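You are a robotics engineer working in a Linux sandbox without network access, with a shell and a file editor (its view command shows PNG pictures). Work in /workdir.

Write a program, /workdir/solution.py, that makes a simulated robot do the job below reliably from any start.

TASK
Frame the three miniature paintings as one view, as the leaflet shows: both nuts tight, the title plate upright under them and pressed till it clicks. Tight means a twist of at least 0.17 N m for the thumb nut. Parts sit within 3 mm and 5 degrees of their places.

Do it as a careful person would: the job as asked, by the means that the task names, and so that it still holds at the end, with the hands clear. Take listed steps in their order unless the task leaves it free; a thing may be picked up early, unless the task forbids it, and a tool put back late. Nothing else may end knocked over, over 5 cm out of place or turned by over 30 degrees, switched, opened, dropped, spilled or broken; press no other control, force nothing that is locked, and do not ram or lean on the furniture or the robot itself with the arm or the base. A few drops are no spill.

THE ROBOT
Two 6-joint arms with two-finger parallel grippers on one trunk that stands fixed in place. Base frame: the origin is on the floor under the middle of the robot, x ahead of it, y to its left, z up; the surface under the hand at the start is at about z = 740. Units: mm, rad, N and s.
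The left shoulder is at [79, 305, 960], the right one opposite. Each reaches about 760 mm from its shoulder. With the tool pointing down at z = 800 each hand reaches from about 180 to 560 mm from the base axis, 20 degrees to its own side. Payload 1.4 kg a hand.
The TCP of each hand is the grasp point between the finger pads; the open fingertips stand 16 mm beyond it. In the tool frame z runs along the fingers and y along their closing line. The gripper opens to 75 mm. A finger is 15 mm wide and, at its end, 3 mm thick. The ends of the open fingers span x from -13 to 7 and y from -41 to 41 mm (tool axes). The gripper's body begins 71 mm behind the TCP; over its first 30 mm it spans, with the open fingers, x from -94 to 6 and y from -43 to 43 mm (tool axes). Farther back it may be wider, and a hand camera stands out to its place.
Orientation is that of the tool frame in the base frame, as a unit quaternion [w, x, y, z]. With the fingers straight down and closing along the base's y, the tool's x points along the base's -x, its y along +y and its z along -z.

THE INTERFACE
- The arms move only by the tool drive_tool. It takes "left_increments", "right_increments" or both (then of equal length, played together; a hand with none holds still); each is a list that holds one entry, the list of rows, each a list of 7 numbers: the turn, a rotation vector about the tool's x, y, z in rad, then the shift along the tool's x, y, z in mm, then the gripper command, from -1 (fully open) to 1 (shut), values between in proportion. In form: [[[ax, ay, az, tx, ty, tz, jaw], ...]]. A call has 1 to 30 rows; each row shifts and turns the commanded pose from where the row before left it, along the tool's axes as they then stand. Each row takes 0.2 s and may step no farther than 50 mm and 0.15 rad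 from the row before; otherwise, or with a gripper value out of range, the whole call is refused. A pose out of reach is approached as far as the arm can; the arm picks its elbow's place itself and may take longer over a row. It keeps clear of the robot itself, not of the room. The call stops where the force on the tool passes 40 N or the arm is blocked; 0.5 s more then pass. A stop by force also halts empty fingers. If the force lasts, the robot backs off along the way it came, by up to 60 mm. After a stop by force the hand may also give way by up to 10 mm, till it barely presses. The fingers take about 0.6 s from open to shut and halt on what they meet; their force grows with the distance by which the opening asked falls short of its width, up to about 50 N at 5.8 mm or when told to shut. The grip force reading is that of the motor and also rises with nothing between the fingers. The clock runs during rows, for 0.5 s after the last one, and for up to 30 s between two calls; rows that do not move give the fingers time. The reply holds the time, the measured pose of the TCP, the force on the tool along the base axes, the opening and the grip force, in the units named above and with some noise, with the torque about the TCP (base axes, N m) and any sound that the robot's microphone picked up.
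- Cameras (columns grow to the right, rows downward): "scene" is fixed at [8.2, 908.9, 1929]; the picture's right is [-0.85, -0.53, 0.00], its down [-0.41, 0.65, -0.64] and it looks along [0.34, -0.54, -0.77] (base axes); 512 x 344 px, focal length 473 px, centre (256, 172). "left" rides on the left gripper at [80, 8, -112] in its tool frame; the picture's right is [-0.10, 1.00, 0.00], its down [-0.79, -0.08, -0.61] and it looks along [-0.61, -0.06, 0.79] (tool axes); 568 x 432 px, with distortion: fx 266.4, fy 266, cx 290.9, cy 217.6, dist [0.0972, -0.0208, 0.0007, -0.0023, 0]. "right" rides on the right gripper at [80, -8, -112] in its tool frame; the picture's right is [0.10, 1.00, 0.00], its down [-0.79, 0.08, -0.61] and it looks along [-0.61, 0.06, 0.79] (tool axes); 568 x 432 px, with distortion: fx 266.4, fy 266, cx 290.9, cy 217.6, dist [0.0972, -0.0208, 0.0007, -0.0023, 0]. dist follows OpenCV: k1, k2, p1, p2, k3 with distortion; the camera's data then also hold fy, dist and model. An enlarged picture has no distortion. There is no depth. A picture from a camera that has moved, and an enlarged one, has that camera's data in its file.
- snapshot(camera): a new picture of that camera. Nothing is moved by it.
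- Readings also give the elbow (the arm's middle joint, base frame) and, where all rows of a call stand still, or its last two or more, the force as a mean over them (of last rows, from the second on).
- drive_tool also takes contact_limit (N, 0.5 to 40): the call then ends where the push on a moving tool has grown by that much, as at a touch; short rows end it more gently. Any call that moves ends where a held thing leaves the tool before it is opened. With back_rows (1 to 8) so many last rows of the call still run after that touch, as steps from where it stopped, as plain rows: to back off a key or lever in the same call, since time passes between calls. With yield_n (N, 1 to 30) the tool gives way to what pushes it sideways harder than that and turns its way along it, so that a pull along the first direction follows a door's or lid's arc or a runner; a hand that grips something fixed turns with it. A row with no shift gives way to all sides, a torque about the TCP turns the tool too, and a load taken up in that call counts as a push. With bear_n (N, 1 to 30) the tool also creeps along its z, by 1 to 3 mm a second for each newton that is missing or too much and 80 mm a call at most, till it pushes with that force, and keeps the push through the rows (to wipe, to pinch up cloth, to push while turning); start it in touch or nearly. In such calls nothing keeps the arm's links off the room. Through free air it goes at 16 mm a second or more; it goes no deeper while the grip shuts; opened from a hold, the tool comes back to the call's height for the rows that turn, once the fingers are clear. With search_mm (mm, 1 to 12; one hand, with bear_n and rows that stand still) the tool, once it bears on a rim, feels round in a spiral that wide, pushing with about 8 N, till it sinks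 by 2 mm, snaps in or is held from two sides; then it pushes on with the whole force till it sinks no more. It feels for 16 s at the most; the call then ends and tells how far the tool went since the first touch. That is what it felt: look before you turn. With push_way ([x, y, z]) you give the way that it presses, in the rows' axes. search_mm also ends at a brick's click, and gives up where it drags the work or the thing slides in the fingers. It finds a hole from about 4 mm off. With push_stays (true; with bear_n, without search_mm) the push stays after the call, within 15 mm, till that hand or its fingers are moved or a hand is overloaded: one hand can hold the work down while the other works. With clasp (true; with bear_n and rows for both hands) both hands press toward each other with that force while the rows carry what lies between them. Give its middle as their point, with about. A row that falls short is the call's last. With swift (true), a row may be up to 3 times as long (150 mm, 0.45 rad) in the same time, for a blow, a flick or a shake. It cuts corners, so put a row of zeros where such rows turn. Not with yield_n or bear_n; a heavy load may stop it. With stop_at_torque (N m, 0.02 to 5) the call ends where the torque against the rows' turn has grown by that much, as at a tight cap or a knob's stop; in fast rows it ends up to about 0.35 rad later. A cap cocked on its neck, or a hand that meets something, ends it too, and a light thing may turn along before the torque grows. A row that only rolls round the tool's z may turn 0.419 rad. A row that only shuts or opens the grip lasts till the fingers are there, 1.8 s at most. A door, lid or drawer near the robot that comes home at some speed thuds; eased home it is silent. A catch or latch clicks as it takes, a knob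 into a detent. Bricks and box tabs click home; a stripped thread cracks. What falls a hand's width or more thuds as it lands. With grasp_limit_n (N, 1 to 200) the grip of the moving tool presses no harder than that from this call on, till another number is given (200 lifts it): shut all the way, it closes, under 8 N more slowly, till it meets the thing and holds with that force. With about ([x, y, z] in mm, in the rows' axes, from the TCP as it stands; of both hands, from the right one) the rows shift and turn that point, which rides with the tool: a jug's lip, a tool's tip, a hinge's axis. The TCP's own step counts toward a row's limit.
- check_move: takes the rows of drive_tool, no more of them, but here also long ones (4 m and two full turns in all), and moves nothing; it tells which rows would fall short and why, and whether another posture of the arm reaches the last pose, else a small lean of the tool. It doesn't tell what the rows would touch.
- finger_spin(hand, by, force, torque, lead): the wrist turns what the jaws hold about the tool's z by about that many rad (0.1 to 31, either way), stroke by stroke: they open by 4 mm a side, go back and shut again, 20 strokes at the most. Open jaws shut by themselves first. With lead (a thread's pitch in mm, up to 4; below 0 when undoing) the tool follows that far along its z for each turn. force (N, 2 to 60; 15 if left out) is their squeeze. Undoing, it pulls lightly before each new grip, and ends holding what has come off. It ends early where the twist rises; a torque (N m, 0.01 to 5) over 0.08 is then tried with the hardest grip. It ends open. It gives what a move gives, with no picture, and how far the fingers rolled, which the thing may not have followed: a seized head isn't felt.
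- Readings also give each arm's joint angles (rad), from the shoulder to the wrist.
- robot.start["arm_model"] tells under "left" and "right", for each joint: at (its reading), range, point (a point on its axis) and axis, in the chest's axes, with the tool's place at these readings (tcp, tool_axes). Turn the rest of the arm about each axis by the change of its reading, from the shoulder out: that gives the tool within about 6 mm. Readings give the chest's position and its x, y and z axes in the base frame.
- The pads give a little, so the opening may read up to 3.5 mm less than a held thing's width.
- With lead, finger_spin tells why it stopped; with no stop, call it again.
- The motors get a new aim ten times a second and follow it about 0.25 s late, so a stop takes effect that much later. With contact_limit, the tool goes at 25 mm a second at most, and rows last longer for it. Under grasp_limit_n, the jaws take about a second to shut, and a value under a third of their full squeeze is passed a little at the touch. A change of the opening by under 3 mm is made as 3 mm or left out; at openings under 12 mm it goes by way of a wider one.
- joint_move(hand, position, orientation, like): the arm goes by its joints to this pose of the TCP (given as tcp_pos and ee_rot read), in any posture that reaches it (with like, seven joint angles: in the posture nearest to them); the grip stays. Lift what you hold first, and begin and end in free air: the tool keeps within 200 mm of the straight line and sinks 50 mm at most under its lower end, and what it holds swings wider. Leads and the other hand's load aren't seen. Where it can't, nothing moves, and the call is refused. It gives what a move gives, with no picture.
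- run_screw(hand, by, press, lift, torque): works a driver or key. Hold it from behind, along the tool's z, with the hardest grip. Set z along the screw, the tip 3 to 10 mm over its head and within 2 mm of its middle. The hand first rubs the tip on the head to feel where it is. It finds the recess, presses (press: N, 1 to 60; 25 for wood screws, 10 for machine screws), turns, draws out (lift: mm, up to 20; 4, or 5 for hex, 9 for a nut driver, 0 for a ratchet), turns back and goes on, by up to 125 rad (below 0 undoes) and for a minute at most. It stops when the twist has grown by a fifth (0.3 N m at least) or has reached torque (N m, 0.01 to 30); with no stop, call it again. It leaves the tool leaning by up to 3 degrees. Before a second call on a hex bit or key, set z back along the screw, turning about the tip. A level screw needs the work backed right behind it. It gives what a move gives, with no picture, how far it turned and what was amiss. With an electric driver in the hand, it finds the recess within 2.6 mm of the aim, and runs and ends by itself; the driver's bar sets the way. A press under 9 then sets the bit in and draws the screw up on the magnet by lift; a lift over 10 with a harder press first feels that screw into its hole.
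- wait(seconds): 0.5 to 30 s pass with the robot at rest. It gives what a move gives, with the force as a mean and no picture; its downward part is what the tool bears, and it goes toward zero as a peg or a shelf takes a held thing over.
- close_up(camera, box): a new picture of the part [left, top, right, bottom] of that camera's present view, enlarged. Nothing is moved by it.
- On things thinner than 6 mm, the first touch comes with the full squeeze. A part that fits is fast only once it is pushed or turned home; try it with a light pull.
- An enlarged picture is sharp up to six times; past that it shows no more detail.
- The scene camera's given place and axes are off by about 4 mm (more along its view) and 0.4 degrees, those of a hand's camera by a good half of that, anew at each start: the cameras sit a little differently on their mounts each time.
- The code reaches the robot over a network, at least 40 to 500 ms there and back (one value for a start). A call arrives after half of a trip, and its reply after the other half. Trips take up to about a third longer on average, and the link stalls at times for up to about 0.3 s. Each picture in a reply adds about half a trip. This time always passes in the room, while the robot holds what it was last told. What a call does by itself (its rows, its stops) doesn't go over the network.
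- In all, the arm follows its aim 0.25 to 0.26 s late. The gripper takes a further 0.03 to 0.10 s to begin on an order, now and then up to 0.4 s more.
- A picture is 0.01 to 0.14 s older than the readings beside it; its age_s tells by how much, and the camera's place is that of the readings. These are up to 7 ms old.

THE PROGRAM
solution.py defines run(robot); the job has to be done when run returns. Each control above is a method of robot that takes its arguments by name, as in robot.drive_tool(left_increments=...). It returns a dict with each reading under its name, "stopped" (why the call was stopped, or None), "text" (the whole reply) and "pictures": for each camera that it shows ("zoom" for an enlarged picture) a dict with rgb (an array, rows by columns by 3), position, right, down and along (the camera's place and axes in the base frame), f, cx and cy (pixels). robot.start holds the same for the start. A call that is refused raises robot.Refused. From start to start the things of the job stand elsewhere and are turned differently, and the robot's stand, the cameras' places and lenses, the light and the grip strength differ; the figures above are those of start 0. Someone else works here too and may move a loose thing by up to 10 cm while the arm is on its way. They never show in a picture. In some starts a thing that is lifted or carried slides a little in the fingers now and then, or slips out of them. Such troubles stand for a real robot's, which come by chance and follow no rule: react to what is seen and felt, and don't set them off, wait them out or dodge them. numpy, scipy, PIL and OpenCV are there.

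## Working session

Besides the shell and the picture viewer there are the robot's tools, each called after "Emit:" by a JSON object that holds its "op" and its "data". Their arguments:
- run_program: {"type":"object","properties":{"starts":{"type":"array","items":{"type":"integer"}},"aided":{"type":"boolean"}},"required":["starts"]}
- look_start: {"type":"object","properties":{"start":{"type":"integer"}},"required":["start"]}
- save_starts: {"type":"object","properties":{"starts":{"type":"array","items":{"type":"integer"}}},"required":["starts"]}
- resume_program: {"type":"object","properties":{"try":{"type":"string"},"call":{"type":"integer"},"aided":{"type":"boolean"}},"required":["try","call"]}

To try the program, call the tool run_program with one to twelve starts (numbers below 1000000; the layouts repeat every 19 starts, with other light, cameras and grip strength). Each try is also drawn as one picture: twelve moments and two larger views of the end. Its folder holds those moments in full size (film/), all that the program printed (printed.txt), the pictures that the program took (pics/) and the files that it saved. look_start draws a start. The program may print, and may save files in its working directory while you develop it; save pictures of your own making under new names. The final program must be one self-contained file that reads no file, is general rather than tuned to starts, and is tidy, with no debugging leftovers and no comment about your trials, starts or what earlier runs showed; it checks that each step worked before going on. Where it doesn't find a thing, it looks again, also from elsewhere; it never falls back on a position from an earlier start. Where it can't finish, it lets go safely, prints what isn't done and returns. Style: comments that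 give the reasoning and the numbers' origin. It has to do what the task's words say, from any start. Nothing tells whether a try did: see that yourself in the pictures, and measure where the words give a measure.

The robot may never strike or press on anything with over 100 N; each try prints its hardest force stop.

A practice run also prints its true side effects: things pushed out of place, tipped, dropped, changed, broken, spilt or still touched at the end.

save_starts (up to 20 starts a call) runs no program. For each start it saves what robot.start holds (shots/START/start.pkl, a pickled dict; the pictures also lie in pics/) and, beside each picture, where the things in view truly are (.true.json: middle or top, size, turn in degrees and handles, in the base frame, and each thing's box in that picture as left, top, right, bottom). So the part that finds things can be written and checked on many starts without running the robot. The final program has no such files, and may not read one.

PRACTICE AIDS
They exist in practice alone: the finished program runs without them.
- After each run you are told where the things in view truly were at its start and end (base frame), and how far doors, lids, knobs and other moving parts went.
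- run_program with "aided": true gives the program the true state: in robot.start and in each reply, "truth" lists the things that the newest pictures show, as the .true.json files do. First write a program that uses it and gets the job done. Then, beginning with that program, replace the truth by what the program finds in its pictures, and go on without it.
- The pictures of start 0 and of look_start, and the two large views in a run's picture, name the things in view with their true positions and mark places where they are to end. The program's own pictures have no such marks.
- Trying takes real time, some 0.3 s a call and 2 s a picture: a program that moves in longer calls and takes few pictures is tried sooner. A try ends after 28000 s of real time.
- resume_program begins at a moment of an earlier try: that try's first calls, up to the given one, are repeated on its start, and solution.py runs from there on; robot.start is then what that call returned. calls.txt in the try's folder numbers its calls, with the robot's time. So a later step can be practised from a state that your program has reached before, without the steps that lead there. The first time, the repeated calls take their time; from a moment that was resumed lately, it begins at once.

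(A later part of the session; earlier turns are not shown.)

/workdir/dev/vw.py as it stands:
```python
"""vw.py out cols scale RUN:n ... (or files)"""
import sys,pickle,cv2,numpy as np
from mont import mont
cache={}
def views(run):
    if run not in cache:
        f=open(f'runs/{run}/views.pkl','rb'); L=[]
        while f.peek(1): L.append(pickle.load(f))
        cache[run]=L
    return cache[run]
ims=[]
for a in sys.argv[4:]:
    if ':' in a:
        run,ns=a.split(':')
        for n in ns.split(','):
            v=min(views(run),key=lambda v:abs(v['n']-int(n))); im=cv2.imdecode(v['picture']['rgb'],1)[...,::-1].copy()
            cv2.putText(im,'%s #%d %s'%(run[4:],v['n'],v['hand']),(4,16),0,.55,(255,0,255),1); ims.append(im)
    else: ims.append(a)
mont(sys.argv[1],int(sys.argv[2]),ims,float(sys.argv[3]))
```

```bash
cd /workdir; sed -n '496,545p;606,640p' runs/041_start113/log.txt | cut -c1-200; ls runs/041_start113/fits | awk -F_ '$1>=481 && $1<=640' | tr '\n' ' '
```

```text
1658 #478 PLAN right nut ('right', True, '1.1', '[1.4 2.4 20.1 | -180.0 -10.0 -120.0]', '[140.0 0.0 40.8 | 0.0 0.0 156.0]')
1658 #478 route 1 5.2
1669 #479 route 1 10.3
1675 #481 look right nut 0.59 133 [1.5 0.2 0.3 | 0.2 -0.1 -0.3]
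1677 #482 arrive [-2.17  0.64  5.23] 2.3
1679 #483 arrive [ 1.43 -1.09 -1.28] 1.8
1682 #485 gripped right nut 22.7 [ 0.92 -1.36 -1.01]
1687 #487 held 0.75 121 0 [-2.0 -0.6 2.1 | -2.7 1.4 -0.0]
1687 #487 route 3 2.0
1706 #490 held 0.50 79 0 [-2.3 -1.6 5.7 | -2.1 0.9 -0.1]
1709 #491 board 0.53 302 [-1.1 -0.4 -1.3 | -0.2 0.8 0.2] [298, 302]
1709 #491 to goal [2.9 0.0 26.7 | 1.3 -1.3 -0.1]
1712 #492 arrive [-0.41  0.96  4.26] 1.0
1717 #493 arrive [-1.1  -0.82  0.98] 1.4
1723 #494 arrive [-0.1  -1.4   1.42] 1.4
1725 #495 held 0.62 94 0 [-2.0 -0.6 2.2 | -2.4 1.3 -0.0]
1729 #496 board 0.53 259 [0.1 -0.1 -0.0 | 0.1 0.3 0.2] [259, 258]
1729 #496 to goal [3.0 4.4 8.9 | -0.1 1.2 -0.3]
1736 #497 arrive [ 0.17  1.73 -0.22] 1.7
1742 #498 arrive [ 1.37 -3.54 -0.44] 3.8
1747 #499 arrive [ 0.21 -1.08 -0.76] 1.1
1749 #500 held 0.54 84 0 [-2.3 -1.6 5.7 | -2.0 0.8 -0.0]
1753 #501 board 0.55 286 [-0.3 -0.2 -0.6 | -0.1 0.5 0.2] [282, 286]
1753 #501 to goal [2.3 0.8 12.5 | 0.8 -1.0 0.0]
1758 #502 arrive [ 0.   -0.07  2.67] 0.1
1764 #503 arrive [0.01 0.11 2.03] 0.1
1771 #504 arrive [ 0.56 -0.12  1.69] 0.6
1774 #505 held 0.65 104 0 [-2.0 -0.7 2.2 | -2.9 1.4 -0.1]
1777 #506 board 0.54 264 [-1.0 -0.5 -0.1 | -0.1 0.3 0.1] [264, 260]
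1777 #506 to goal [2.4 1.8 8.9 | -1.1 1.1 -0.3]
1786 #507 arrive [-0.17 -0.89 -1.05] 0.9
1794 #508 arrive [-0.46 -0.09 -0.72] 0.5
1801 #509 level 0.8 [0.1  0.37 8.58] [-0.1  1.4  6.9]
1824 #510 swayed [0.5 2.3 7.9] [-0.3  0.4  5.1]
1828 #511 felt 7.9 0 TRUE [-5.   1.  13.2] yaw 148.0 tilt 1
1838 #513 arrive [ 0.73  1.01 -0.35] 1.2
1845 #514 arrive [ 0.18 -1.01 -0.51] 1.0
1852 #515 level 0.8 [ 1.06 -0.75  8.46] [-1.1  0.9  6.3]
1879 #516 swayed [1.3  1.31 8.11] [0.7 0.7 5.3]
1882 #517 felt 8.1 1 TRUE [-5.   0.  13.2] yaw 148.0 tilt 2
1894 #519 arrive [ 0.92  0.46 -0.7 ] 1.0
1902 #520 arrive [ 0.22 -0.03 -0.48] 0.2
1908 #521 level 0.8 [0.8  0.22 8.65] [-0.4  1.5  6. ]
1931 #522 swayed [0.74 1.22 7.88] [-0.2  1.1  5.3]
1935 #523 felt 7.9 2 TRUE [-4.  -2.  13.2] yaw 148.0 tilt 2
1940 #525 held 0.56 87 0 [-2.3 -1.6 5.6 | -2.1 0.9 0.1]
1944 #526 board 0.56 295 [-0.7 -1.6 -0.2 | -0.7 -0.0 -0.0] [295, 292]
1944 #526 to goal [1.2 1.1 12.6 | 0.3 -1.1 0.1]
1952 #527 arrive [-0.11 -1.85  1.73] 1.9
1958 #528 arrive [-0.45 -0.17  1.56] 0.5
2297 #585 felt 8.0 6 TRUE [-10.   -3.    9.2] yaw 146.0 tilt 2
2305 #587 arrive [-0.68  9.09 -1.23] 9.1
2310 #588 arrive [4.46 2.   2.51] 4.9
2314 #589 level 0.8 [ 4.17  2.02 11.98] [-1.7  1.6  7.8]
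2329 #590 swayed [4.59 2.31 5.85] [1.7 0.6 1.7]
2333 #591 level 0.0 [5.48 2.67 5.23] [-1.7 -1.3  3.2]
2347 #592 swayed [4.85 3.21 4.72] [1.6 0.9 4.5]
2349 #593 felt 4.7 7 TRUE [0.  0.  6.2] yaw 142.0 tilt 0
2350 #594 held 0.66 99 0 [-2.6 -1.2 2.8 | -4.1 2.2 -0.0]
2353 #595 board 0.55 259 [1.7 -0.3 0.1 | -0.4 -0.3 0.0] [259, 259]
2353 #595 to goal [-1.4 -2.1 2.3 | -3.2 1.3 -0.6]
2353 #595 heights 2.2 [2.31] TRUE [0.  0.  6.2] yaw 142.0 tilt 0
2357 #597 held 0.64 96 0 [-2.5 -1.2 2.8 | -4.1 2.1 0.1]
2359 #598 board 0.55 260 [0.1 0.7 -1.0 | 0.1 0.2 0.2] [260, 258]
2360 #598 to goal [-1.3 -2.0 1.9 | -2.1 1.5 -0.5]
2365 #599 arrive [ 5.91  1.14 -8.3 ] 6.0
2370 #600 arrive [ 2.67 -3.27  0.63] 4.2
2374 #601 arrive [ 2.24 -2.92  1.1 ] 3.7
2376 #602 held 0.49 75 0 [-2.2 -1.2 4.3 | 1.2 -0.5 0.1]
2379 #603 board 0.37 187 [-5.6 1.5 -3.6 | 1.4 2.8 0.5] [219, 187]
2379 #603 to goal [-1.8 -1.3 9.7 | 8.8 -2.1 -0.4]
2387 #604 arrive [ 7.07 -6.84 -0.4 ] 9.8
2393 #605 arrive [-7.88  9.28  7.57] 12.2
2397 #606 arrive [-3.35  2.58  2.35] 4.2
2399 #607 held 0.75 117 0 [-2.4 -1.0 2.2 | -1.2 0.6 0.1]
2401 #608 board 0.32 136 [1.5 0.8 0.1 | 0.3 -0.4 0.1] [136, 135]
2401 #608 to goal [9.9 5.8 13.0 | -6.0 0.7 -0.1]
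2406 #609 arrive [-2.87  0.67  3.26] 2.9
2410 #610 arrive [-1.97 -0.61  2.87] 2.1
2414 #611 arrive [0.35 1.15 3.12] 1.2
2416 #612 held 0.69 107 0 [-2.3 -0.9 2.4 | -0.9 0.5 0.0]
2419 #613 board 0.23 113 [1.4 0.0 0.8 | -0.6 0.1 0.2] [113, 113]
2419 #613 to goal [2.4 -0.1 13.2 | 0.6 -0.9 -0.1]
2424 #614 arrive [0.7  1.43 3.27] 1.6
2428 #615 arrive [1.08 1.83 3.41] 2.1
481_right_nut.jpg 487_held_right_nut.jpg 490_held_right_nut.jpg 491_board.jpg 495_held_right_nut.jpg 496_board.jpg 500_held_right_nut.jpg 501_board.jpg 505_held_right_nut.jpg 506_board.jpg 525_held_right_nut.jpg 526_board.jpg 529_held_right_nut.jpg 530_board.jpg 533_held_right_nut.jpg 534_board.jpg 538_held_right_nut.jpg 539_board.jpg 561_held_right_nut.jpg 562_board.jpg 566_held_right_nut.jpg 567_board.jpg 571_held_right_nut.jpg 572_board.jpg 576_held_right_nut.jpg 577_board.jpg 594_held_right_nut.jpg 595_board.jpg 597_held_right_nut.jpg 598_board.jpg 602_held_right_nut.jpg 603_board.jpg 607_held_right_nut.jpg 608_board.jpg 612_held_right_nut.jpg 613_board.jpg 623_held_right_nut.jpg 624_board.jpg 628_held_right_nut.jpg 629_board.jpg 633_held_right_nut.jpg 634_board.jpg 638_held_right_nut.jpg 639_board.jpg 
```

View /workdir/runs/041_start113/film.png

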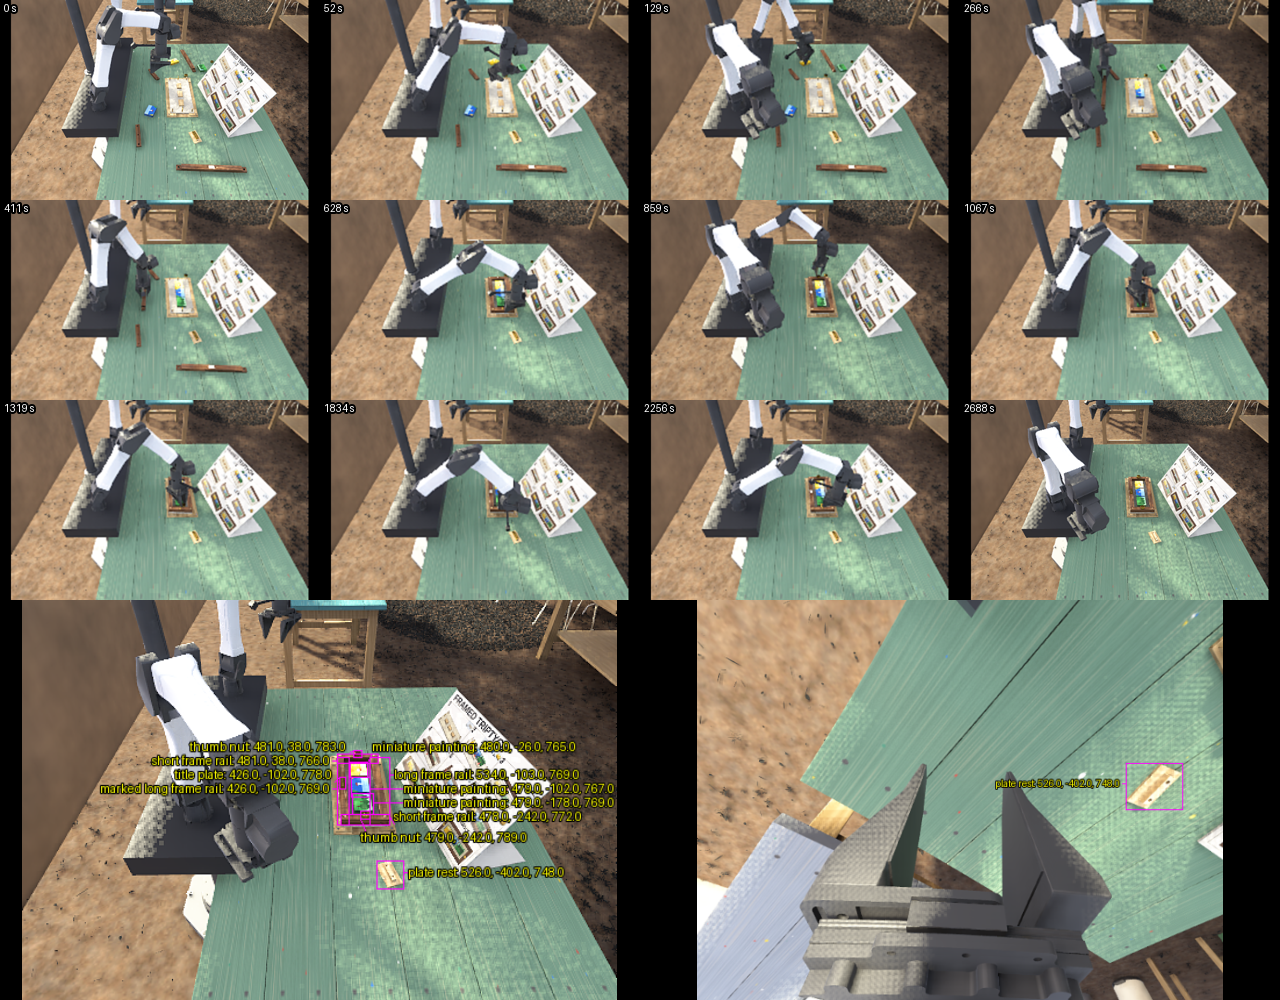

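```bash
cd /workdir; export OMP_NUM_THREADS=1 OPENBLAS_NUM_THREADS=1; R=runs/041_start113/fits; ./py dev/vw.py /tmp/m.png 3 0.9 $R/487_held_right_nut.jpg $R/490_held_right_nut.jpg $R/495_held_right_nut.jpg $R/496_board.jpg $R/595_board.jpg $R/603_board.jpg $R/613_board.jpg $R/742_board.jpg $R/744_board.jpg; cat src/d_shapes.py
```

```text
# ---------------------------------------------------------------------------------------------
# The things, as measured in close pictures. Each has its origin in the middle of its underside.

# The board's x runs from the left painting to the right one, its y from the title to the sky.
BOARD_TOP, SEAT = 14.0, 14.8  # the board's edge, and the level at which parts lie on it
STUD_X, STUD_TOP, DOWEL_Y, DOWEL_TOP = 140.0, 47.6, 54.0, 37.0
BLOCK_X, BLOCK_TOP = 76.0, 22.3


def board_shape():
    solids = [box(0, 0, (341.7, 169.9), 0, 5.7, 'wood', 0.5), box(0, 0, (302, 130), 5.7, BOARD_TOP, 'card')]
    solids += [box(k * BLOCK_X, 0, (49.2, 29.2), BOARD_TOP, BLOCK_TOP, 'wood', 1.5) for k in (-1, 0, 1)]
    for i in (-1, 1):
        solids.append(peg(i * STUD_X, 0, (5.4, 5.4, 3.4), (BOARD_TOP, STUD_TOP - 2, STUD_TOP), 'brass'))
        for j in (-1, 1):
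            solids += [peg(i * STUD_X, j * DOWEL_Y, (7.6, 7.6, 5.4), (BOARD_TOP, DOWEL_TOP - 2.5, DOWEL_TOP), 'wood'),
                       box(i * 159.3, j * 58.2, (15.6, 46), 5.7, 12.3, 'wood', 0.5),
                       box(i * 136.3, j * 73.3, (30, 15.6), 5.7, 12.3, 'wood', 0.5),
                       peg(i * 159, j * 73, 6, (12.3, 12.8), 'steel')]
    return Shape(solids, [block((-171, -85, 0), (171, 85, BOARD_TOP))] +
                 [block(s.points.min(0), s.points.max(0)) for s in solids if s.points[:, 2].max() > BOARD_TOP])


BOARD = board_shape()

RAIL_WIDTH, RAIL_HEIGHT, LAP = 22.0, 20.0, 10.0


def hole(x, width, *levels):
    """The mouths of a hole: in a top face at the first level, and in an underside at the second."""
    return [peg(x, 0, width, (z - 0.5 * k, z + 0.05 * k), 'hole') for z, k in zip(levels, (1, -1))]


def long_rail(marked):
    solids = [box(0, 0, (302, RAIL_WIDTH), 0, LAP, 'rail'), box(0, 0, (258, RAIL_WIDTH), LAP, RAIL_HEIGHT, 'rail')]
    solids += hole(-STUD_X, 9, LAP, 0) + hole(STUD_X, 9, LAP, 0)
    if marked:
        solids += [box(0, 0, (24, 15), 19.5, RAIL_HEIGHT + 0.1, 'white')] + hole(-17, 5, RAIL_HEIGHT) + hole(17, 5, RAIL_HEIGHT)
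    return Shape(solids)


PLAIN_RAIL, MARKED_RAIL = long_rail(False), long_rail(True)
SHORT_RAIL = Shape([box(0, 0, (130, RAIL_WIDTH), LAP, RAIL_HEIGHT, 'rail'), box(0, 0, (86, RAIL_WIDTH), 0, LAP, 'rail')] +
                   hole(0, 6.8, RAIL_HEIGHT, 0) + hole(-DOWEL_Y, 9, RAIL_HEIGHT, LAP) + hole(DOWEL_Y, 9, RAIL_HEIGHT, LAP))
# The green painting's sky has the table's hue, so only brightness marks its edges.
PAINTINGS = {paint: Shape([box(0, 0, (70, 50), 0, 16, paint)] + [box(0, 18, (70, 14), 15.9, 16.05, 'sky')] * (paint == 'green'))
             for paint in ('yellow', 'blue', 'green')}
NUT = Shape([peg(0, 0, (21.9, 23, 23, 21.8), (4, 5.3, 12.2, 13.95), 'brass', 24), peg(0, 0, 14, (0.04, 4), 'brass', 24)] +
            [peg(0, 0, width, levels, 'mirror', 24) for width, levels in ((21.8, (13, 14)), (21.8, (3.95, 5)), (13.9, (0, 1)))] +
            hole(0, 6.7, 14, 0))
THREAD, PITCH = 6.0, 1.0  # a nut drops onto its stud until it is this far from the rail
# The plate shares its rest's frame, so that its pins end 10 mm over its origin.
REST = Shape([box(0, 0, (70, 40), 0, 4.3, 'wood', 0.5), box(0, 0, (54, 10.8), 4.3, 16, 'wood', 0.5)])
PLATE = Shape([box(0, 0, (47.9, 14.8), 16, 20, 'brass')] + [peg(x, 0, 4, (10, 16), 'brass') for x in (-17, 17)])
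PLATE_ON_REST = Shape(REST.solids + PLATE.solids[:1])

# What the faces show, as on the leaflet, in a few brush strokes: colour, width, x and y of both ends.
# Each comes with half the size of the face's plain middle, and with its ground colour.
WHITE, RED, LEAVES, BARK, INK = (175, 170, 170), (140, 45, 35), (25, 65, 35), (65, 50, 30), (70, 65, 55)
MOTIFS = dict(
    # A pale sky, the sun, a house, its roof, a corner of the sea.
    yellow=((33, 23), (165, 130, 20), [((155, 150, 85), 30, -35, 20.5, 35, 19), (WHITE, 11, -16.5, 14.5, -16.5, 14.5),
                                       (WHITE, 9, 4, -1, 11, -1), (RED, 4, 3, 5, 13, 5), (RED, 5, 8, 6.5, 8, 6.5),
                                       ((40, 90, 180), 5, 32, 2, 35, -2)]),
    # The sky, a boat's sails and hull, the two shores.
    blue=((33, 23), (30, 70, 150), [((100, 140, 185), 30, -45, 19, 45, 19), (WHITE, 4, -4, -6, -2.5, 9),
                                    (WHITE, 5, 3, -6, -1.5, 4), (RED, 4, -5, -11, 5, -11),
                                    ((165, 150, 30), 8, -37, -9, -29, -25), ((30, 100, 40), 8, 38, -6, 27, -25)]),
    # The sky and three trees.
    green=((33, 23), (35, 110, 45), [((115, 160, 125), 30, -45, 19, 45, 19), (LEAVES, 20, -17.5, 7, -17.5, 7),
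                                     (LEAVES, 18, 1.5, 9, 1.5, 9), (LEAVES, 26, 20, 5, 20, 5), (BARK, 3, -17.5, -4, -17.5, -9),
                                     (BARK, 2, 1.5, -1, 1.5, -5), (BARK, 3, 20.5, -9, 20.5, -16)]),
    # The thick strokes of THE BAY.
    plate=((20, 5), (160, 130, 35), [(INK, 1, *ends) for ends in (
        (-15.2, -2.5, -15.2, 2.5), (-17, 2.5, -13.4, 2.5), (-11, -2.5, -11, 2.5), (-7.2, -2.5, -7.2, 2.5), (-4.5, -2.5, -4.5, 2.5),
        (2.8, -2.5, 2.8, 2.5), (5.6, 2, 6, -2), (10, 2.2, 12, -2.5), (13.3, 2.5, 15, -0.3), (15, -0.3, 15, -2.5))]))

# The leaflet stands like a tent; its origin is in the middle of its front foot.
LEAFLET = Shape([Solid([(i * 211.5, y, z) for i in (-1, 1) for y, z in ((0, 0), (0, 2), (149, 262), (200, 0))], 'card')],
                [(turn(0, -30 * DEG) @ shift(0, 85, 151), np.array([215, 88, 154]))])
# The room over the frame's inside. What falls there may end in the narrow gaps round the paintings.
WELL = Shape([box(0, 0, (258, 86), 0, 400, 'card')])
# The shelf that carries the arms, in the base frame, with the room around it that the robot keeps free.
SHELF = Shape([box(-22, 0, (420, 900), 822, 925, 'steel')] + [box(59, y, (130, 130), 905, 1010, 'steel') for y in (-305, 305)])

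# A finger's sections from its tip back, in the tool's frame: z, x from, x to, y from, y to
# (y from the pad's face outward).
FINGER = [(16, -4.7, 7.2, 0, 2.85), (-6, -29.9, 7, 1.75, 6.9), (-45, -66.1, 7, 4.6, 33.2), (-64, -92, 7, 4.6, 33.2)]


def finger_hulls(opening):
    """Three hulls for each finger, the two tips first."""
    return [np.array([(x, side * (opening / 2 + y), z) for z, back, front, inner, outer in FINGER[k:k + 2]
                      for x in (back, front) for y in (inner, outer)])
            for k in range(len(FINGER) - 1) for side in (-1, 1)]


PAD = shift(1, 0, 10)  # the middle of the pads' ends, which do the gripping
GRIPPER_BODY = np.array(list(itertools.product((-94, 7), (-66, 66), (-59, -112))), float)
```

View /tmp/m.png

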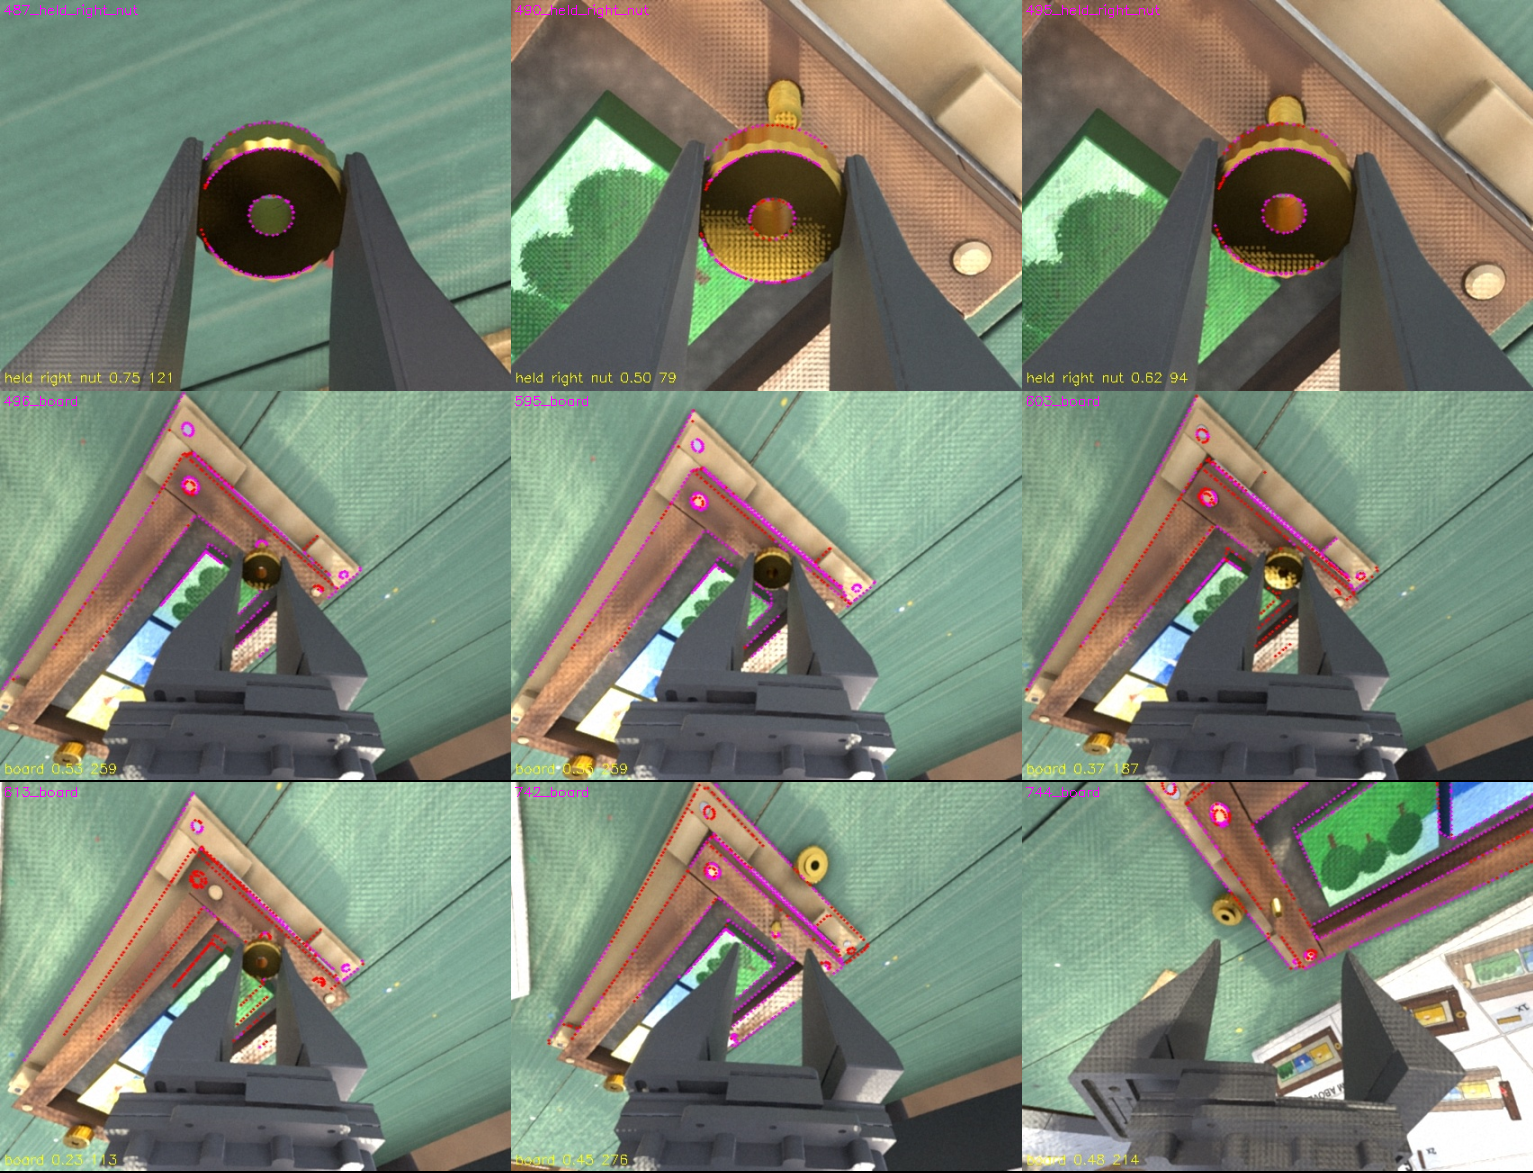

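```bash
cd /workdir; cat src/e_arm.py; cat dev/hooks.py | head -150
```

```text
# ---------------------------------------------------------------------------------------------
# An arm, with a model of how its readings differ from the truth. The world frame is the
# board's: its origin on the table under the board's middle, x to the right, y away from the robot.

TABLE_HEIGHT = 740.0
OFFSETS, SAG, FOOT, MOUNT = slice(0, 6), slice(6, 12), slice(12, 18), slice(18, 24)
# Expected size of the errors. The joints' zero points are off, most at the wrist; joints sag
# (rad per N m); the foot's place is free, as the board defines the frame; the camera sits off.
ERROR_MEAN = np.r_[np.zeros(6), np.array([0, 0.03, 0.03, 0.3, 0.55, 0]) * DEG, np.zeros(12)]
ERROR_SPREAD = np.r_[np.array([0.3, 0.8, 0.8, 3, 3, 3]) * DEG, np.array([1e-3, 0.06, 0.06, 0.25, 0.3, 1e-3]) * DEG,
                     50, 50, 25, 0.3 * DEG, 0.9 * DEG, 5 * DEG, 2.4, 2.4, 2.4, [0.25 * DEG] * 3]
UNEXPLAINED = np.diag([0.5] * 3 + [0.12 * DEG] * 3) ** 2  # what such a model leaves over, at the tool


class Arm:
    def __init__(self, robot, name):
        self.robot, self.name = robot, name
        start = robot.start
        model = start['arm_model'][name]
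        chest = np.array(start['chest position']).round()
        self.foot = shift(*(chest + np.r_[model['point'][0][:2], model['point'][1][2]]))
        self.outward = np.sign(self.foot[1, 3])
        self.heard_snap = False
        self.take(start)
        self.aim = self.foot @ forward(self.q)  # the commanded pose, from which the rows count
        self.jaw = 75.0
        self.bias = np.zeros(6)  # what the joints are told beyond their aim, against friction and sag
        self.load = None  # the thing in the fingers and the grasp, as last seen
        self.taken = None  # the grasp as it was at first: with the thing squared by the pads, and without
        self.table_green = None  # the table's hue in this arm's camera
        self.mount = inv(self.aim) @ View(start['pictures'][name]).pose
        self.forget()
        self.lens = self.view(start['pictures'][name])  # the plain view, with the open fingers masked
        self.parked = False

    # ----- readings and the error model

    def forget(self):
        self.stand = turn(2, np.pi / 2) @ shift(-500, 0, -TABLE_HEIGHT) @ self.foot  # until the board is found
        self.errors = ERROR_MEAN.copy()
        self.prior_mean, self.prior_info = ERROR_MEAN.copy(), np.diag(ERROR_SPREAD ** -2)
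        self.sightings = []

    def take(self, reply):
        a, s = reply[self.name + '_joint angles'], -self.outward
        self.q = np.array([s * a[0], a[1], a[3], a[4], s * (np.pi / 2 - a[5]), -s * a[6]])
        self.opening = reply[self.name + '_opening']
        self.reply = reply
        self.heard_snap |= bool(re.search('heard.*(snap|click)', reply.get('text', '')))

    def tool_at(self, q, errors=None):
        e = self.errors if errors is None else errors
        return self.stand @ twist(e[FOOT]) @ forward(q + e[OFFSETS] + e[SAG] * weight_torques(q))

    def camera_in_tool(self, errors=None):
        return twist((self.errors if errors is None else errors)[MOUNT]) @ self.mount

    @property
    def pose(self):
        return self.tool_at(self.q)

    @property
    def base(self):
        return self.stand @ twist(self.errors[FOOT])

    def joints(self, T):
        """The readings at which the tool is truly at T, or as near as the joints allow."""
        true = inverse(inv(self.base) @ T)[0]
        q = true - self.errors[OFFSETS] - self.errors[SAG] * weight_torques(true)
        return np.clip(unlocked(q), JOINT_LOW, JOINT_HIGH)

    def room(self, T):
        """How far poses are from the arm's limits: mm of stretch, a degree of a joint counting as 2."""
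        q, stretch = inverse(inv(self.base) @ T)
        margin = np.minimum(*[np.minimum(v - JOINT_LOW, JOINT_HIGH - v) for v in (q, q - self.errors[OFFSETS])])
        return np.minimum(stretch, 2 * margin.min(-1) / DEG)

    def learn(self, view, fit, pivot):
        """Takes in a fit of the board, which truly lies at the origin, and refits the model."""
        info = np.linalg.inv(np.linalg.inv(fit.info + 1e-4 * np.eye(6)) + UNEXPLAINED)
        self.sightings.append((view.q, inv(fit.pose) @ view.pose, inv(view.pose) @ pivot, np.linalg.cholesky(info)))
        q, cameras, pivots, roots = (np.array(v) for v in zip(*self.sightings))

        def misfit(e):
            off = untwist(inv(cameras @ pivots) @ self.tool_at(q, e) @ self.camera_in_tool(e) @ pivots)
            return np.einsum('nij,ni->nj', roots, off)

        for turn_number in range(4):
            r = misfit(self.errors)
            J = np.stack([misfit(self.errors + d) - r for d in np.diag(ERROR_SPREAD * 1e-4)], -1) / (ERROR_SPREAD * 1e-4)
            # From the second round on, a sighting that disagrees with the rest counts for little.
            trust = 1 / (1 + (turn_number > 0) * (r * r).sum(1) / 30)
            self.errors = self.errors - np.linalg.solve(
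                np.einsum('n,nia,nib->ab', trust, J, J) + self.prior_info,
                np.einsum('n,nia,ni->a', trust, J, r) + self.prior_info @ (self.errors - self.prior_mean))
        self.misfit = length(misfit(self.errors))

    def fit_fingers(self, view):
        """Measures how the camera sits on the gripper from where the open fingers show."""
        fingers, tool = Shape([Solid(h, 'finger') for h in finger_hulls(view.opening)[:4]]), self.tool_at(view.q)
        fits = [refine([view], fingers, tool, ERROR_SPREAD[MOUNT], start=guess, reaches=(10, 6, 4, 3))
                for guess in search(view, fingers, tool, planar(9, 0.5), keep=2, blur=3)]
        fit = max(fits, key=lambda f: f.score, default=Fit(tool))
        show_fit(fit, 'fingers')  #dev
        if fit.score < 0.25:
            return False
        self.errors[MOUNT] = self.prior_mean[MOUNT] = untwist(inv(fit.pose) @ tool)
        known = np.linalg.inv(fit.info + self.prior_info[MOUNT, MOUNT]) + np.diag([0.4] * 3 + [0] * 3) ** 2
        self.prior_info[MOUNT, MOUNT] = np.linalg.inv(known)
        return True

    # ----- pictures

    def place(self, view):
        view.pose = self.tool_at(view.q) @ self.camera_in_tool()
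        return view

    def view(self, picture, masked=True):
        view = View(picture, self)
        self.q = view.q = inverse(inv(self.foot) @ view.pose @ inv(self.mount))[0]
        view.opening = self.opening
        if masked:
            to_camera = inv(self.camera_in_tool())
            view.hide([apply(to_camera, h) for h in finger_hulls(self.opening) + [GRIPPER_BODY]], 2 + view.f / 90)
        note_view(view)  #dev
        return self.place(view)

    def snapshot(self):
        return self.view(self.robot.snapshot(camera=self.name)['pictures'][self.name])

    def close_up(self, points, most=4.0, masked=True):
        """An enlarged picture of the part of the view that holds these points."""
        size = np.array([self.lens.width, self.lens.height], float)
        uv = np.clip(self.lens.pixels(apply(inv(self.pose @ self.camera_in_tool()), points)), 0, size)
        half = size / 2 * np.clip(((np.ptp(uv, axis=0) + 24) / size).max(), 1 / most, 0.8)
        middle = np.clip((uv.min(0) + uv.max(0)) / 2, half, size - half)
        reply = self.robot.close_up(camera=self.name, box=np.r_[middle - half, middle + half].tolist())
        return self.view(reply['pictures']['zoom'], masked)

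    # ----- motion

    def send(self, aims, jaws=None, **options):
        """Drives through commanded poses, one to a row. Returns why it stopped early, or None."""
        jaws = np.full(len(aims), self.jaw) if jaws is None else jaws
        self.parked = False
        aims = np.concatenate([[self.aim], aims])
        steps = untwist(inv(aims[:-1]) @ aims[1:])
        size = np.maximum(length(steps[:, :3]) / 49, length(steps[:, 3:]) / 0.147)  # in a row's limits
        counts = (size / (3 if options.get('swift') else 1) + 1).astype(int)
        aims = np.concatenate([a @ twist(np.arange(1, n + 1)[:, None] / n * step) for a, step, n in zip(aims, steps, counts)])
        jaws = np.repeat(jaws, counts)
        for i in range(0, len(aims), 30):
            part = aims[i:i + 30]
            steps = untwist(inv(np.concatenate([[self.aim], part[:-1]])) @ part)
            rows = np.c_[steps[:, 3:], steps[:, :3], 1 - np.clip(jaws[i:i + 30], 0, 75) / 37.5]
            self.take(self.robot.drive_tool(**{self.name + '_increments': [rows.tolist()]}, **options))
            self.aim, self.jaw = part[-1], jaws[i:i + 30][-1]
            note_call(self, rows, options)  #dev
            short = re.search(r'out of reach.*short by ([\d.]+) mm', self.reply['text'])
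            trouble = self.reply['stopped'] or (short and float(short[1]) > 4 and short[0])
            if trouble:  # the next rows then count from where the arm got to
                self.aim, self.bias = self.foot @ forward(self.q), np.zeros(6)
                return trouble
        return None

    def follow(self, path, speed=40.0, jaw=None, rest=0, **options):
        """Drives through a list of joint readings, `speed` mm a row at most, easing in and out."""
        path = np.vstack([inverse(inv(self.foot) @ self.aim)[0], path])
        path = np.vstack([np.linspace(a, b, int(abs(b - a).max() / 0.03) + 1, endpoint=False)
                          for a, b in zip(path, path[1:])] + [path[-1]])
        poses = forward(path)
        steps = untwist(inv(poses[:-1]) @ poses[1:])
        # 350 mm to the radian keeps a row's turn under the limit of 0.15 rad at any speed used.
        way = np.r_[0, np.cumsum(np.maximum(length(steps[:, :3]), 350 * length(steps[:, 3:])) + 1e-9)]
        count = int(way[-1] / speed + 0.999) + 2 * (way[-1] > speed)
        pace = np.minimum(np.minimum(np.arange(count) + 1, count - np.arange(count)), 3) if count else np.ones(1)
        marks = np.r_[np.cumsum(pace) / pace.sum() * way[-1], [way[-1]] * rest]
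        aims = self.foot @ forward(unlocked(np.stack([np.interp(marks, way, v) for v in path.T], -1)))
        return self.send(aims, None if jaw is None else np.full(len(aims), float(jaw)), **options)

    @property
    def target(self):
        """The true pose that the arm was last sent to."""
        return self.tool_at(inverse(inv(self.foot) @ self.aim)[0] - self.bias)

    def within_reach(self, T):
        """Poses that are too far out, drawn in toward the arm's foot."""
        for _ in range(2):
            short = np.maximum(3 - inverse(inv(self.base) @ T)[1], 0)
            way = unit((self.base[:3, 3] - T[..., :3, 3]) * [1, 1, 0]) * short[..., None]
            T = shift(way[..., 0], way[..., 1]) @ T
        return T

    def glide(self, *poses, speed=12.0, **options):
        """Moves in straight lines through true poses."""
        path = [a @ twist(np.linspace(0, 1, 9)[1:, None] * untwist(inv(a) @ b)) for a, b in zip((self.target,) + poses, poses)]
        return self.follow(self.joints(np.concatenate(path)) + self.bias, speed, **options)

    def steer(self, poses, **options):
        """Drives through true poses, one to a row."""
        return self.send(self.foot @ forward(unlocked(self.joints(poses.reshape(-1, 4, 4)) + self.bias)), **options)

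    def miss(self, T, points):
        """How far points of the tool are from where they are at T: the most sideways, and each in height."""
        off = apply(self.pose, points) - apply(T, points)
        return length(off[:, :2]).max(), off[:, 2]

    def height(self, T):
        """How much higher the pads are than at T."""
        return self.miss(T, [PAD[:3, 3]])[1][0]

    def miss_by(self, change):
        return length((forward(self.q + change) - forward(self.q))[:3, 3])

    def arrive(self, T, within, points=((0, 0, 10),), tries=4):
        """Comes down to T until these points of the tool are within so much, sideways and in height.
        Joints stick and then jump, so small nudges do not work. Coming down anew each time, they
        trail alike each time, and a further descent has none of them to turn round."""
        aside = 0
        for attempt in range(tries):
            if self.glide(shift(z=25 if aside > 8 else 10) @ T, T, speed=5):  # that far off, it is caught on something
                return False
            aside, up = self.miss(T, points)
            say('arrive', (apply(self.pose, points) - apply(T, points)).mean(0), '%.1f' % aside)  #dev
            if aside < within[0] and abs(up.mean()) < within[1]:
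                return True
            if attempt + 1 < tries:
                self.bias = self.bias + (0.7 if attempt else 1) * (self.joints(T) - self.q)
                self.bias /= max(abs(self.bias).max() / (6 * DEG), self.miss_by(self.bias) / 14, 1)  # in case it is blocked
        return False

    def push(self, T, force, point=(0, 0, 10), sway=0.0):
        """Pushes straight down with a point of a tool that is held up at T. Merely aiming lower
        would push outward, too, by half as much and more, and that jams.
        With a sway (mm) the hand circles and turns to and fro meanwhile, to feel for an opening.
        The soft arm drags a part along only while it presses lightly, so the push grows from nothing."""
        q = self.joints(T)
        lean = force_torques(q, point, self.base[:3, :3].T @ -UP * force) / STIFFNESS
        path = [q + lean / 2]
        if sway:
            angle, pads = np.arange(26) * 2 * np.pi / 7, shift(*apply(T, point))
            circle = shift(sway * np.cos(angle), sway * np.sin(angle)) @ pads @ turn(2, sway / 200 * np.sin(1.4 * angle)) @ inv(pads) @ T
            path = self.joints(circle) + np.linspace(0, 1, len(angle))[:, None] * lean
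        return self.send(self.foot @ forward(unlocked(np.vstack([path, q + lean, q + lean]) + self.bias)))

    def relax(self):
        """Stops pushing, so that the hand stays where it is when it lets go."""
        self.follow([self.q + self.bias / 2])

    def grip(self, opening, **options):
        """Opens or shuts the fingers; a row that does only this lasts until they are there."""
        self.send(self.aim[None], np.array([float(opening)]), **options)
# ---- development hooks
import pickle,time,os
np.set_printoptions(precision=2,suppress=True,linewidth=170)
DEV=dict(views=[],calls=[],t0=time.time(),n=0)
def say(*a):
    if os.getcwd()=='/workdir': return
    with open('log.txt','a') as f: print('%4.0f #%d'%(time.time()-DEV['t0'],DEV['n']),*a,file=f)
def note_view(v):
    v.number=DEV['n']
    if os.getcwd()=='/workdir': return
    pic=dict(v.picture,rgb=cv2.imencode('.png',np.asarray(v.picture['rgb']),[cv2.IMWRITE_PNG_COMPRESSION,1])[1])
    with open('views.pkl','ab') as f: pickle.dump(dict(n=DEV['n'],hand=v.arm.name,q=v.q,opening=v.opening,picture=pic,errors=v.arm.errors.copy(),stand=v.arm.stand,green=v.arm.table_green,load=v.arm.load and (v.arm.load[0].name,v.arm.load[1]),taken=v.arm.taken),f)
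def note_call(arm,rows,options):
    DEV['calls'].append(dict(n=DEV['n'],hand=arm.name,rows=rows,options=options,aim=arm.aim,q=arm.q,reply={k:v for k,v in arm.reply.items() if k not in('pictures','truth')}))
    if arm.reply['stopped']: say('STOP',arm.name,arm.reply['stopped'])
    snd=[l for l in arm.reply['text'].split('\n') if not l.startswith(('left_','right_','time','chest','left joints allow','right joints allow'))]
    if snd: say('TEXT',snd)
class Counted:
    def __init__(s,r): s._r=r; s.start=r.start; s.Refused=r.Refused; DEV['truth']=r.start.get('truth')
    def __getattr__(s,k):
        def f(**a):
            DEV['n']+=1; r=getattr(s._r,k)(**a)
            if r.get('truth'): DEV['truth']=r['truth']
            return r
        return f
def dev_save(robot,**extra):
    pickle.dump(dict(start=robot.start,views=DEV['views'],calls=DEV['calls'],**extra),open('log.pkl','wb'))
def draw(fit,scale=1):
    ims=[];k=0
    for o in fit.outlines:
        im=cv2.resize(np.asarray(o.view.picture['rgb'])[...,::-1].copy(),None,fx=scale,fy=scale,interpolation=cv2.INTER_CUBIC)
        uv=o.view.project(apply(fit.pose,o.points))
        for p in uv:
            h=fit.hits[k];k+=1
            cv2.circle(im,tuple(int(round(((x+.5)*scale-.5)*16)) for x in p),16,(255,0,255) if h>.25 else (0,0,255),-1,cv2.LINE_AA,4)
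        ims.append(im)
    return ims
def show_fit(fit,tag):
    if os.getcwd()=='/workdir': return
    os.makedirs('fits',exist_ok=True)
    for i,im in enumerate(draw(fit)):
        cv2.putText(im,'%s %.2f %d'%(tag,fit.score,fit.support),(4,424),0,.5,(0,255,255),1)
        cv2.imwrite('fits/%03d_%s%s.jpg'%(DEV['n'],tag.replace(' ','_'),i or ''),im)
def pp(T): return '[%.1f %.1f %.1f | %.1f %.1f %.1f]'%(*T[:3,3],*(Rotation.from_matrix(T[:3,:3]).as_euler('xyz')/DEG))
class FakeRobot:
    def __init__(s,start): s.start=start
def replay(run):
    d=f'/workdir/runs/{run}/'
    L=pickle.load(open(d+'log.pkl','rb')) if os.path.exists(d+'log.pkl') else dict(start=pickle.load(open(d+'start.pkl','rb')))
    if os.path.exists(d+'views.pkl'):
        L['views']=[]; f=open(d+'views.pkl','rb')
        while f.peek(1): L['views'].append(pickle.load(f))
    return L,{h:Arm(FakeRobot(L['start']),h) for h in('left','right')}
def review(arms,rec,own=False,masked=True):
    a=arms[rec['hand']]; a.opening=rec['opening']
    if own: a.errors=rec['errors'].copy(); a.stand=rec['stand']; a.table_green=rec.get('green',a.table_green)
    pic=rec['picture']
    if np.ndim(pic['rgb'])<3: pic=dict(pic,rgb=cv2.imdecode(pic['rgb'],1))
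    v=a.view(pic,masked); v.number=rec['n']; return v
import json,io
def save_state(b,tag):
    os.makedirs('state',exist_ok=True)
    S=dict(leaflet=b.leaflet,things={n:{k:v for k,v in t.__dict__.items() if k not in('shape','grip','failures')} for n,t in b.things.items()},n=DEV['n'],
           failures={n:[(a.name,T) for a,T in t.failures] for n,t in b.things.items()},
           arms=[dict({k:v for k,v in a.__dict__.items() if k not in('robot','lens','reply','load')},held=a.load and (a.load[0].name,a.load[1])) for a in b.arms],rest=b.rest,setbacks=b.setbacks)
    pickle.dump(S,open('state/%03d_%s.pkl'%(DEV['n'],tag.replace(' ','_')),'wb')); say('STATE',tag)
def load_state(cls,robot,path):
    S=pickle.load(open(path,'rb')); run=os.path.dirname(os.path.dirname(path))
    live=robot.start; robot.start=pickle.load(open(run+'/start.pkl','rb')); b=cls(robot); pickle.dump(robot.start,open('start.pkl','wb')); b.leaflet=S['leaflet']; DEV['n']=S['n']
    if 'rest' in S['things']:
        T=S['things'].pop('rest')['pose']; S['things']['plate']['pose']=T@HALF_TURN if T[0,0]<0 else T
    b.rest=S.get('rest'); b.setbacks=S.get('setbacks',0)
    for n,d in S['things'].items(): b.things[n].__dict__.update({k:v for k,v in d.items() if k not in('goal','alike','size','colours','motif')})
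    if b.rest is not None: b.things['plate'].shape=PLATE
    for a,d in zip(b.arms,S['arms']):
        a.__dict__.update(d)
        if d.get('held'): a.load=b.things[d['held'][0]],d['held'][1]
    for t in b.things.values(): t.failures=[(b.arms[h=='right'],T) for h,T in S.get('failures',{}).get(t.name,[])]
    return b
def begin(cls,robot):
    "resumes from the state named in dev/resume.txt if the robot's clock has run"
    robot=Counted(robot)
    if robot.start.get('time',1)!=0 or 'arm_model' not in robot.start: return load_state(cls,robot,open('/workdir/dev/resume.txt').read().strip()),True
    pickle.dump(robot.start,open('start.pkl','wb')); return cls(robot),False
def dump(): pickle.dump(dict(start=pickle.load(open('start.pkl','rb')),views=DEV['views'],calls=DEV['calls']),open('log.pkl','wb'))
def force(a): return np.array(a.reply[a.name+'_force'])
def nut_truth(): return [(t['centre'],t['yaw'],t['tilt']) for t in DEV.get('truth') or [] if 'nut' in t['name'] and t['centre'][2]>770]
def truth_of(*tag): return [(t['name'],t['centre'],t['yaw'],t['tilt']) for t in DEV.get('truth') or [] if any(k in t['name'] for k in tag)]
def truth_on_board(thing):
    "true offset from the goal, board frame"
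    L=DEV.get('truth') or []
    DEV['board']=next((t for t in L if 'board' in t['name']),DEV.get('board'))
    if not DEV['board']: return ''
    key=thing.name.split()[-1]; key={'rail':'long' if thing.grip is LONG_GRIP else 'short'}.get(key,key)
    c=DEV['board']['centre']; due=apply(thing.goal,(thing.shape.low+thing.shape.high)/2)
    off=[(np.array([c[1]-t['centre'][1],t['centre'][0]-c[0],t['centre'][2]-740])-due,t) for t in L if key in t['name']]
    if not off: return ''
    o,t=min(off,key=lambda v:length(v[0])); return 'TRUE %s yaw %s tilt %s'%(o.round(1),t['yaw'],t['tilt'])
def crops(fit,size=300,pad=12):
    out=[];k=0
    for o in fit.outlines:
        uv=o.view.project(apply(fit.pose,o.points)); c=(uv.min(0)+uv.max(0))/2; r=np.ptp(uv,axis=0).max()/2+pad; s=size/2/r
        A=np.array([[s,0,size/2-s*c[0]],[0,s,size/2-s*c[1]]]); im=cv2.warpAffine(np.asarray(o.view.picture['rgb'])[...,::-1].copy(),A,(size,size),flags=cv2.INTER_CUBIC)
        for p in uv:
            cv2.circle(im,tuple(int(round(x*16)) for x in A@[*p,1]),24,(255,0,255) if fit.hits[k]>.25 else (0,0,255),-1,cv2.LINE_AA,4); k+=1
        cv2.putText(im,'#%d %.2f %d'%(o.view.number,fit.score,fit.support),(4,size-6),0,.5,(0,255,255),1)
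        out.append(im)
    return out
def tile(ims,cols,out='/tmp/m.png'):
    ims=list(ims)+[0*ims[0]]*(-len(ims)%cols); cv2.imwrite(out,np.vstack([np.hstack(ims[i:i+cols]) for i in range(0,len(ims),cols)]))
def note_try(thing,fits,worth,weight): DEV.setdefault('tries',[]).append((worth,weight,fits))
def note_examine(thing,views,T,eye,others):
    DEV['tries']=[]
    if os.getcwd()=='/workdir': return
    names={id(v):k for k,v in list(globals().items())+[('P'+k,v) for k,v in PAINTINGS.items()] if isinstance(v,Shape)}
    with open('exams.pkl','ab') as f: pickle.dump(dict(n=DEV['n'],thing=thing.name,shape=names[id(thing.shape)],views=[v.number for v in views],T=T,eye=eye,others=[(names[id(s)],M) for s,M in others],truth=DEV.get('truth'),board=DEV.get('board')),f)
def show_lie(thing,fit):
    if fit.pose is None: return say('LIE none')
    say('LIE',thing.name,'%.2f'%fit.score,pp(fit.pose),'tilt %.0f'%(tilt(fit.pose)/DEG),truth_near(thing,fit.pose),' '.join('%.2f(%.2f,%.0f)'%(w,k,tilt(f[0].pose)/DEG) for w,k,f in sorted(DEV['tries'],key=lambda v:-v[0])[:5]))
    if os.getcwd()=='/workdir': return
    os.makedirs('fits',exist_ok=True); ims=[im for f in fit.fits for im in crops(f,400,25)]
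    if ims: cv2.imwrite('fits/%03d_lie_%s.jpg'%(DEV['n'],thing.name.replace(' ','_')),np.hstack(ims))
def truth_near(thing,T,L=None,board=None):
    L=L or DEV.get('truth') or []
    DEV['board']=board or next((t for t in L if 'board' in t['name']),DEV.get('board'))
    if not DEV['board']: return ''
    key=thing.name.split()[-1]; key={'rail':'long' if thing.grip is LONG_GRIP else 'short','plate':'title'}.get(key,key)
    c=DEV['board']['centre']; due=apply(T,(thing.shape.low+thing.shape.high)/2)
    off=[(np.array([c[1]-t['centre'][1],t['centre'][0]-c[0],t['centre'][2]-740])-due,t) for t in L if key in t['name']]
    if not off: return 'TRUE ?'
    o,t=min(off,key=lambda v:length(v[0])); return 'TRUE %s yaw %s tilt %s'%(o.round(0),(t['yaw']+90+180)%360-180,t['tilt'])
```

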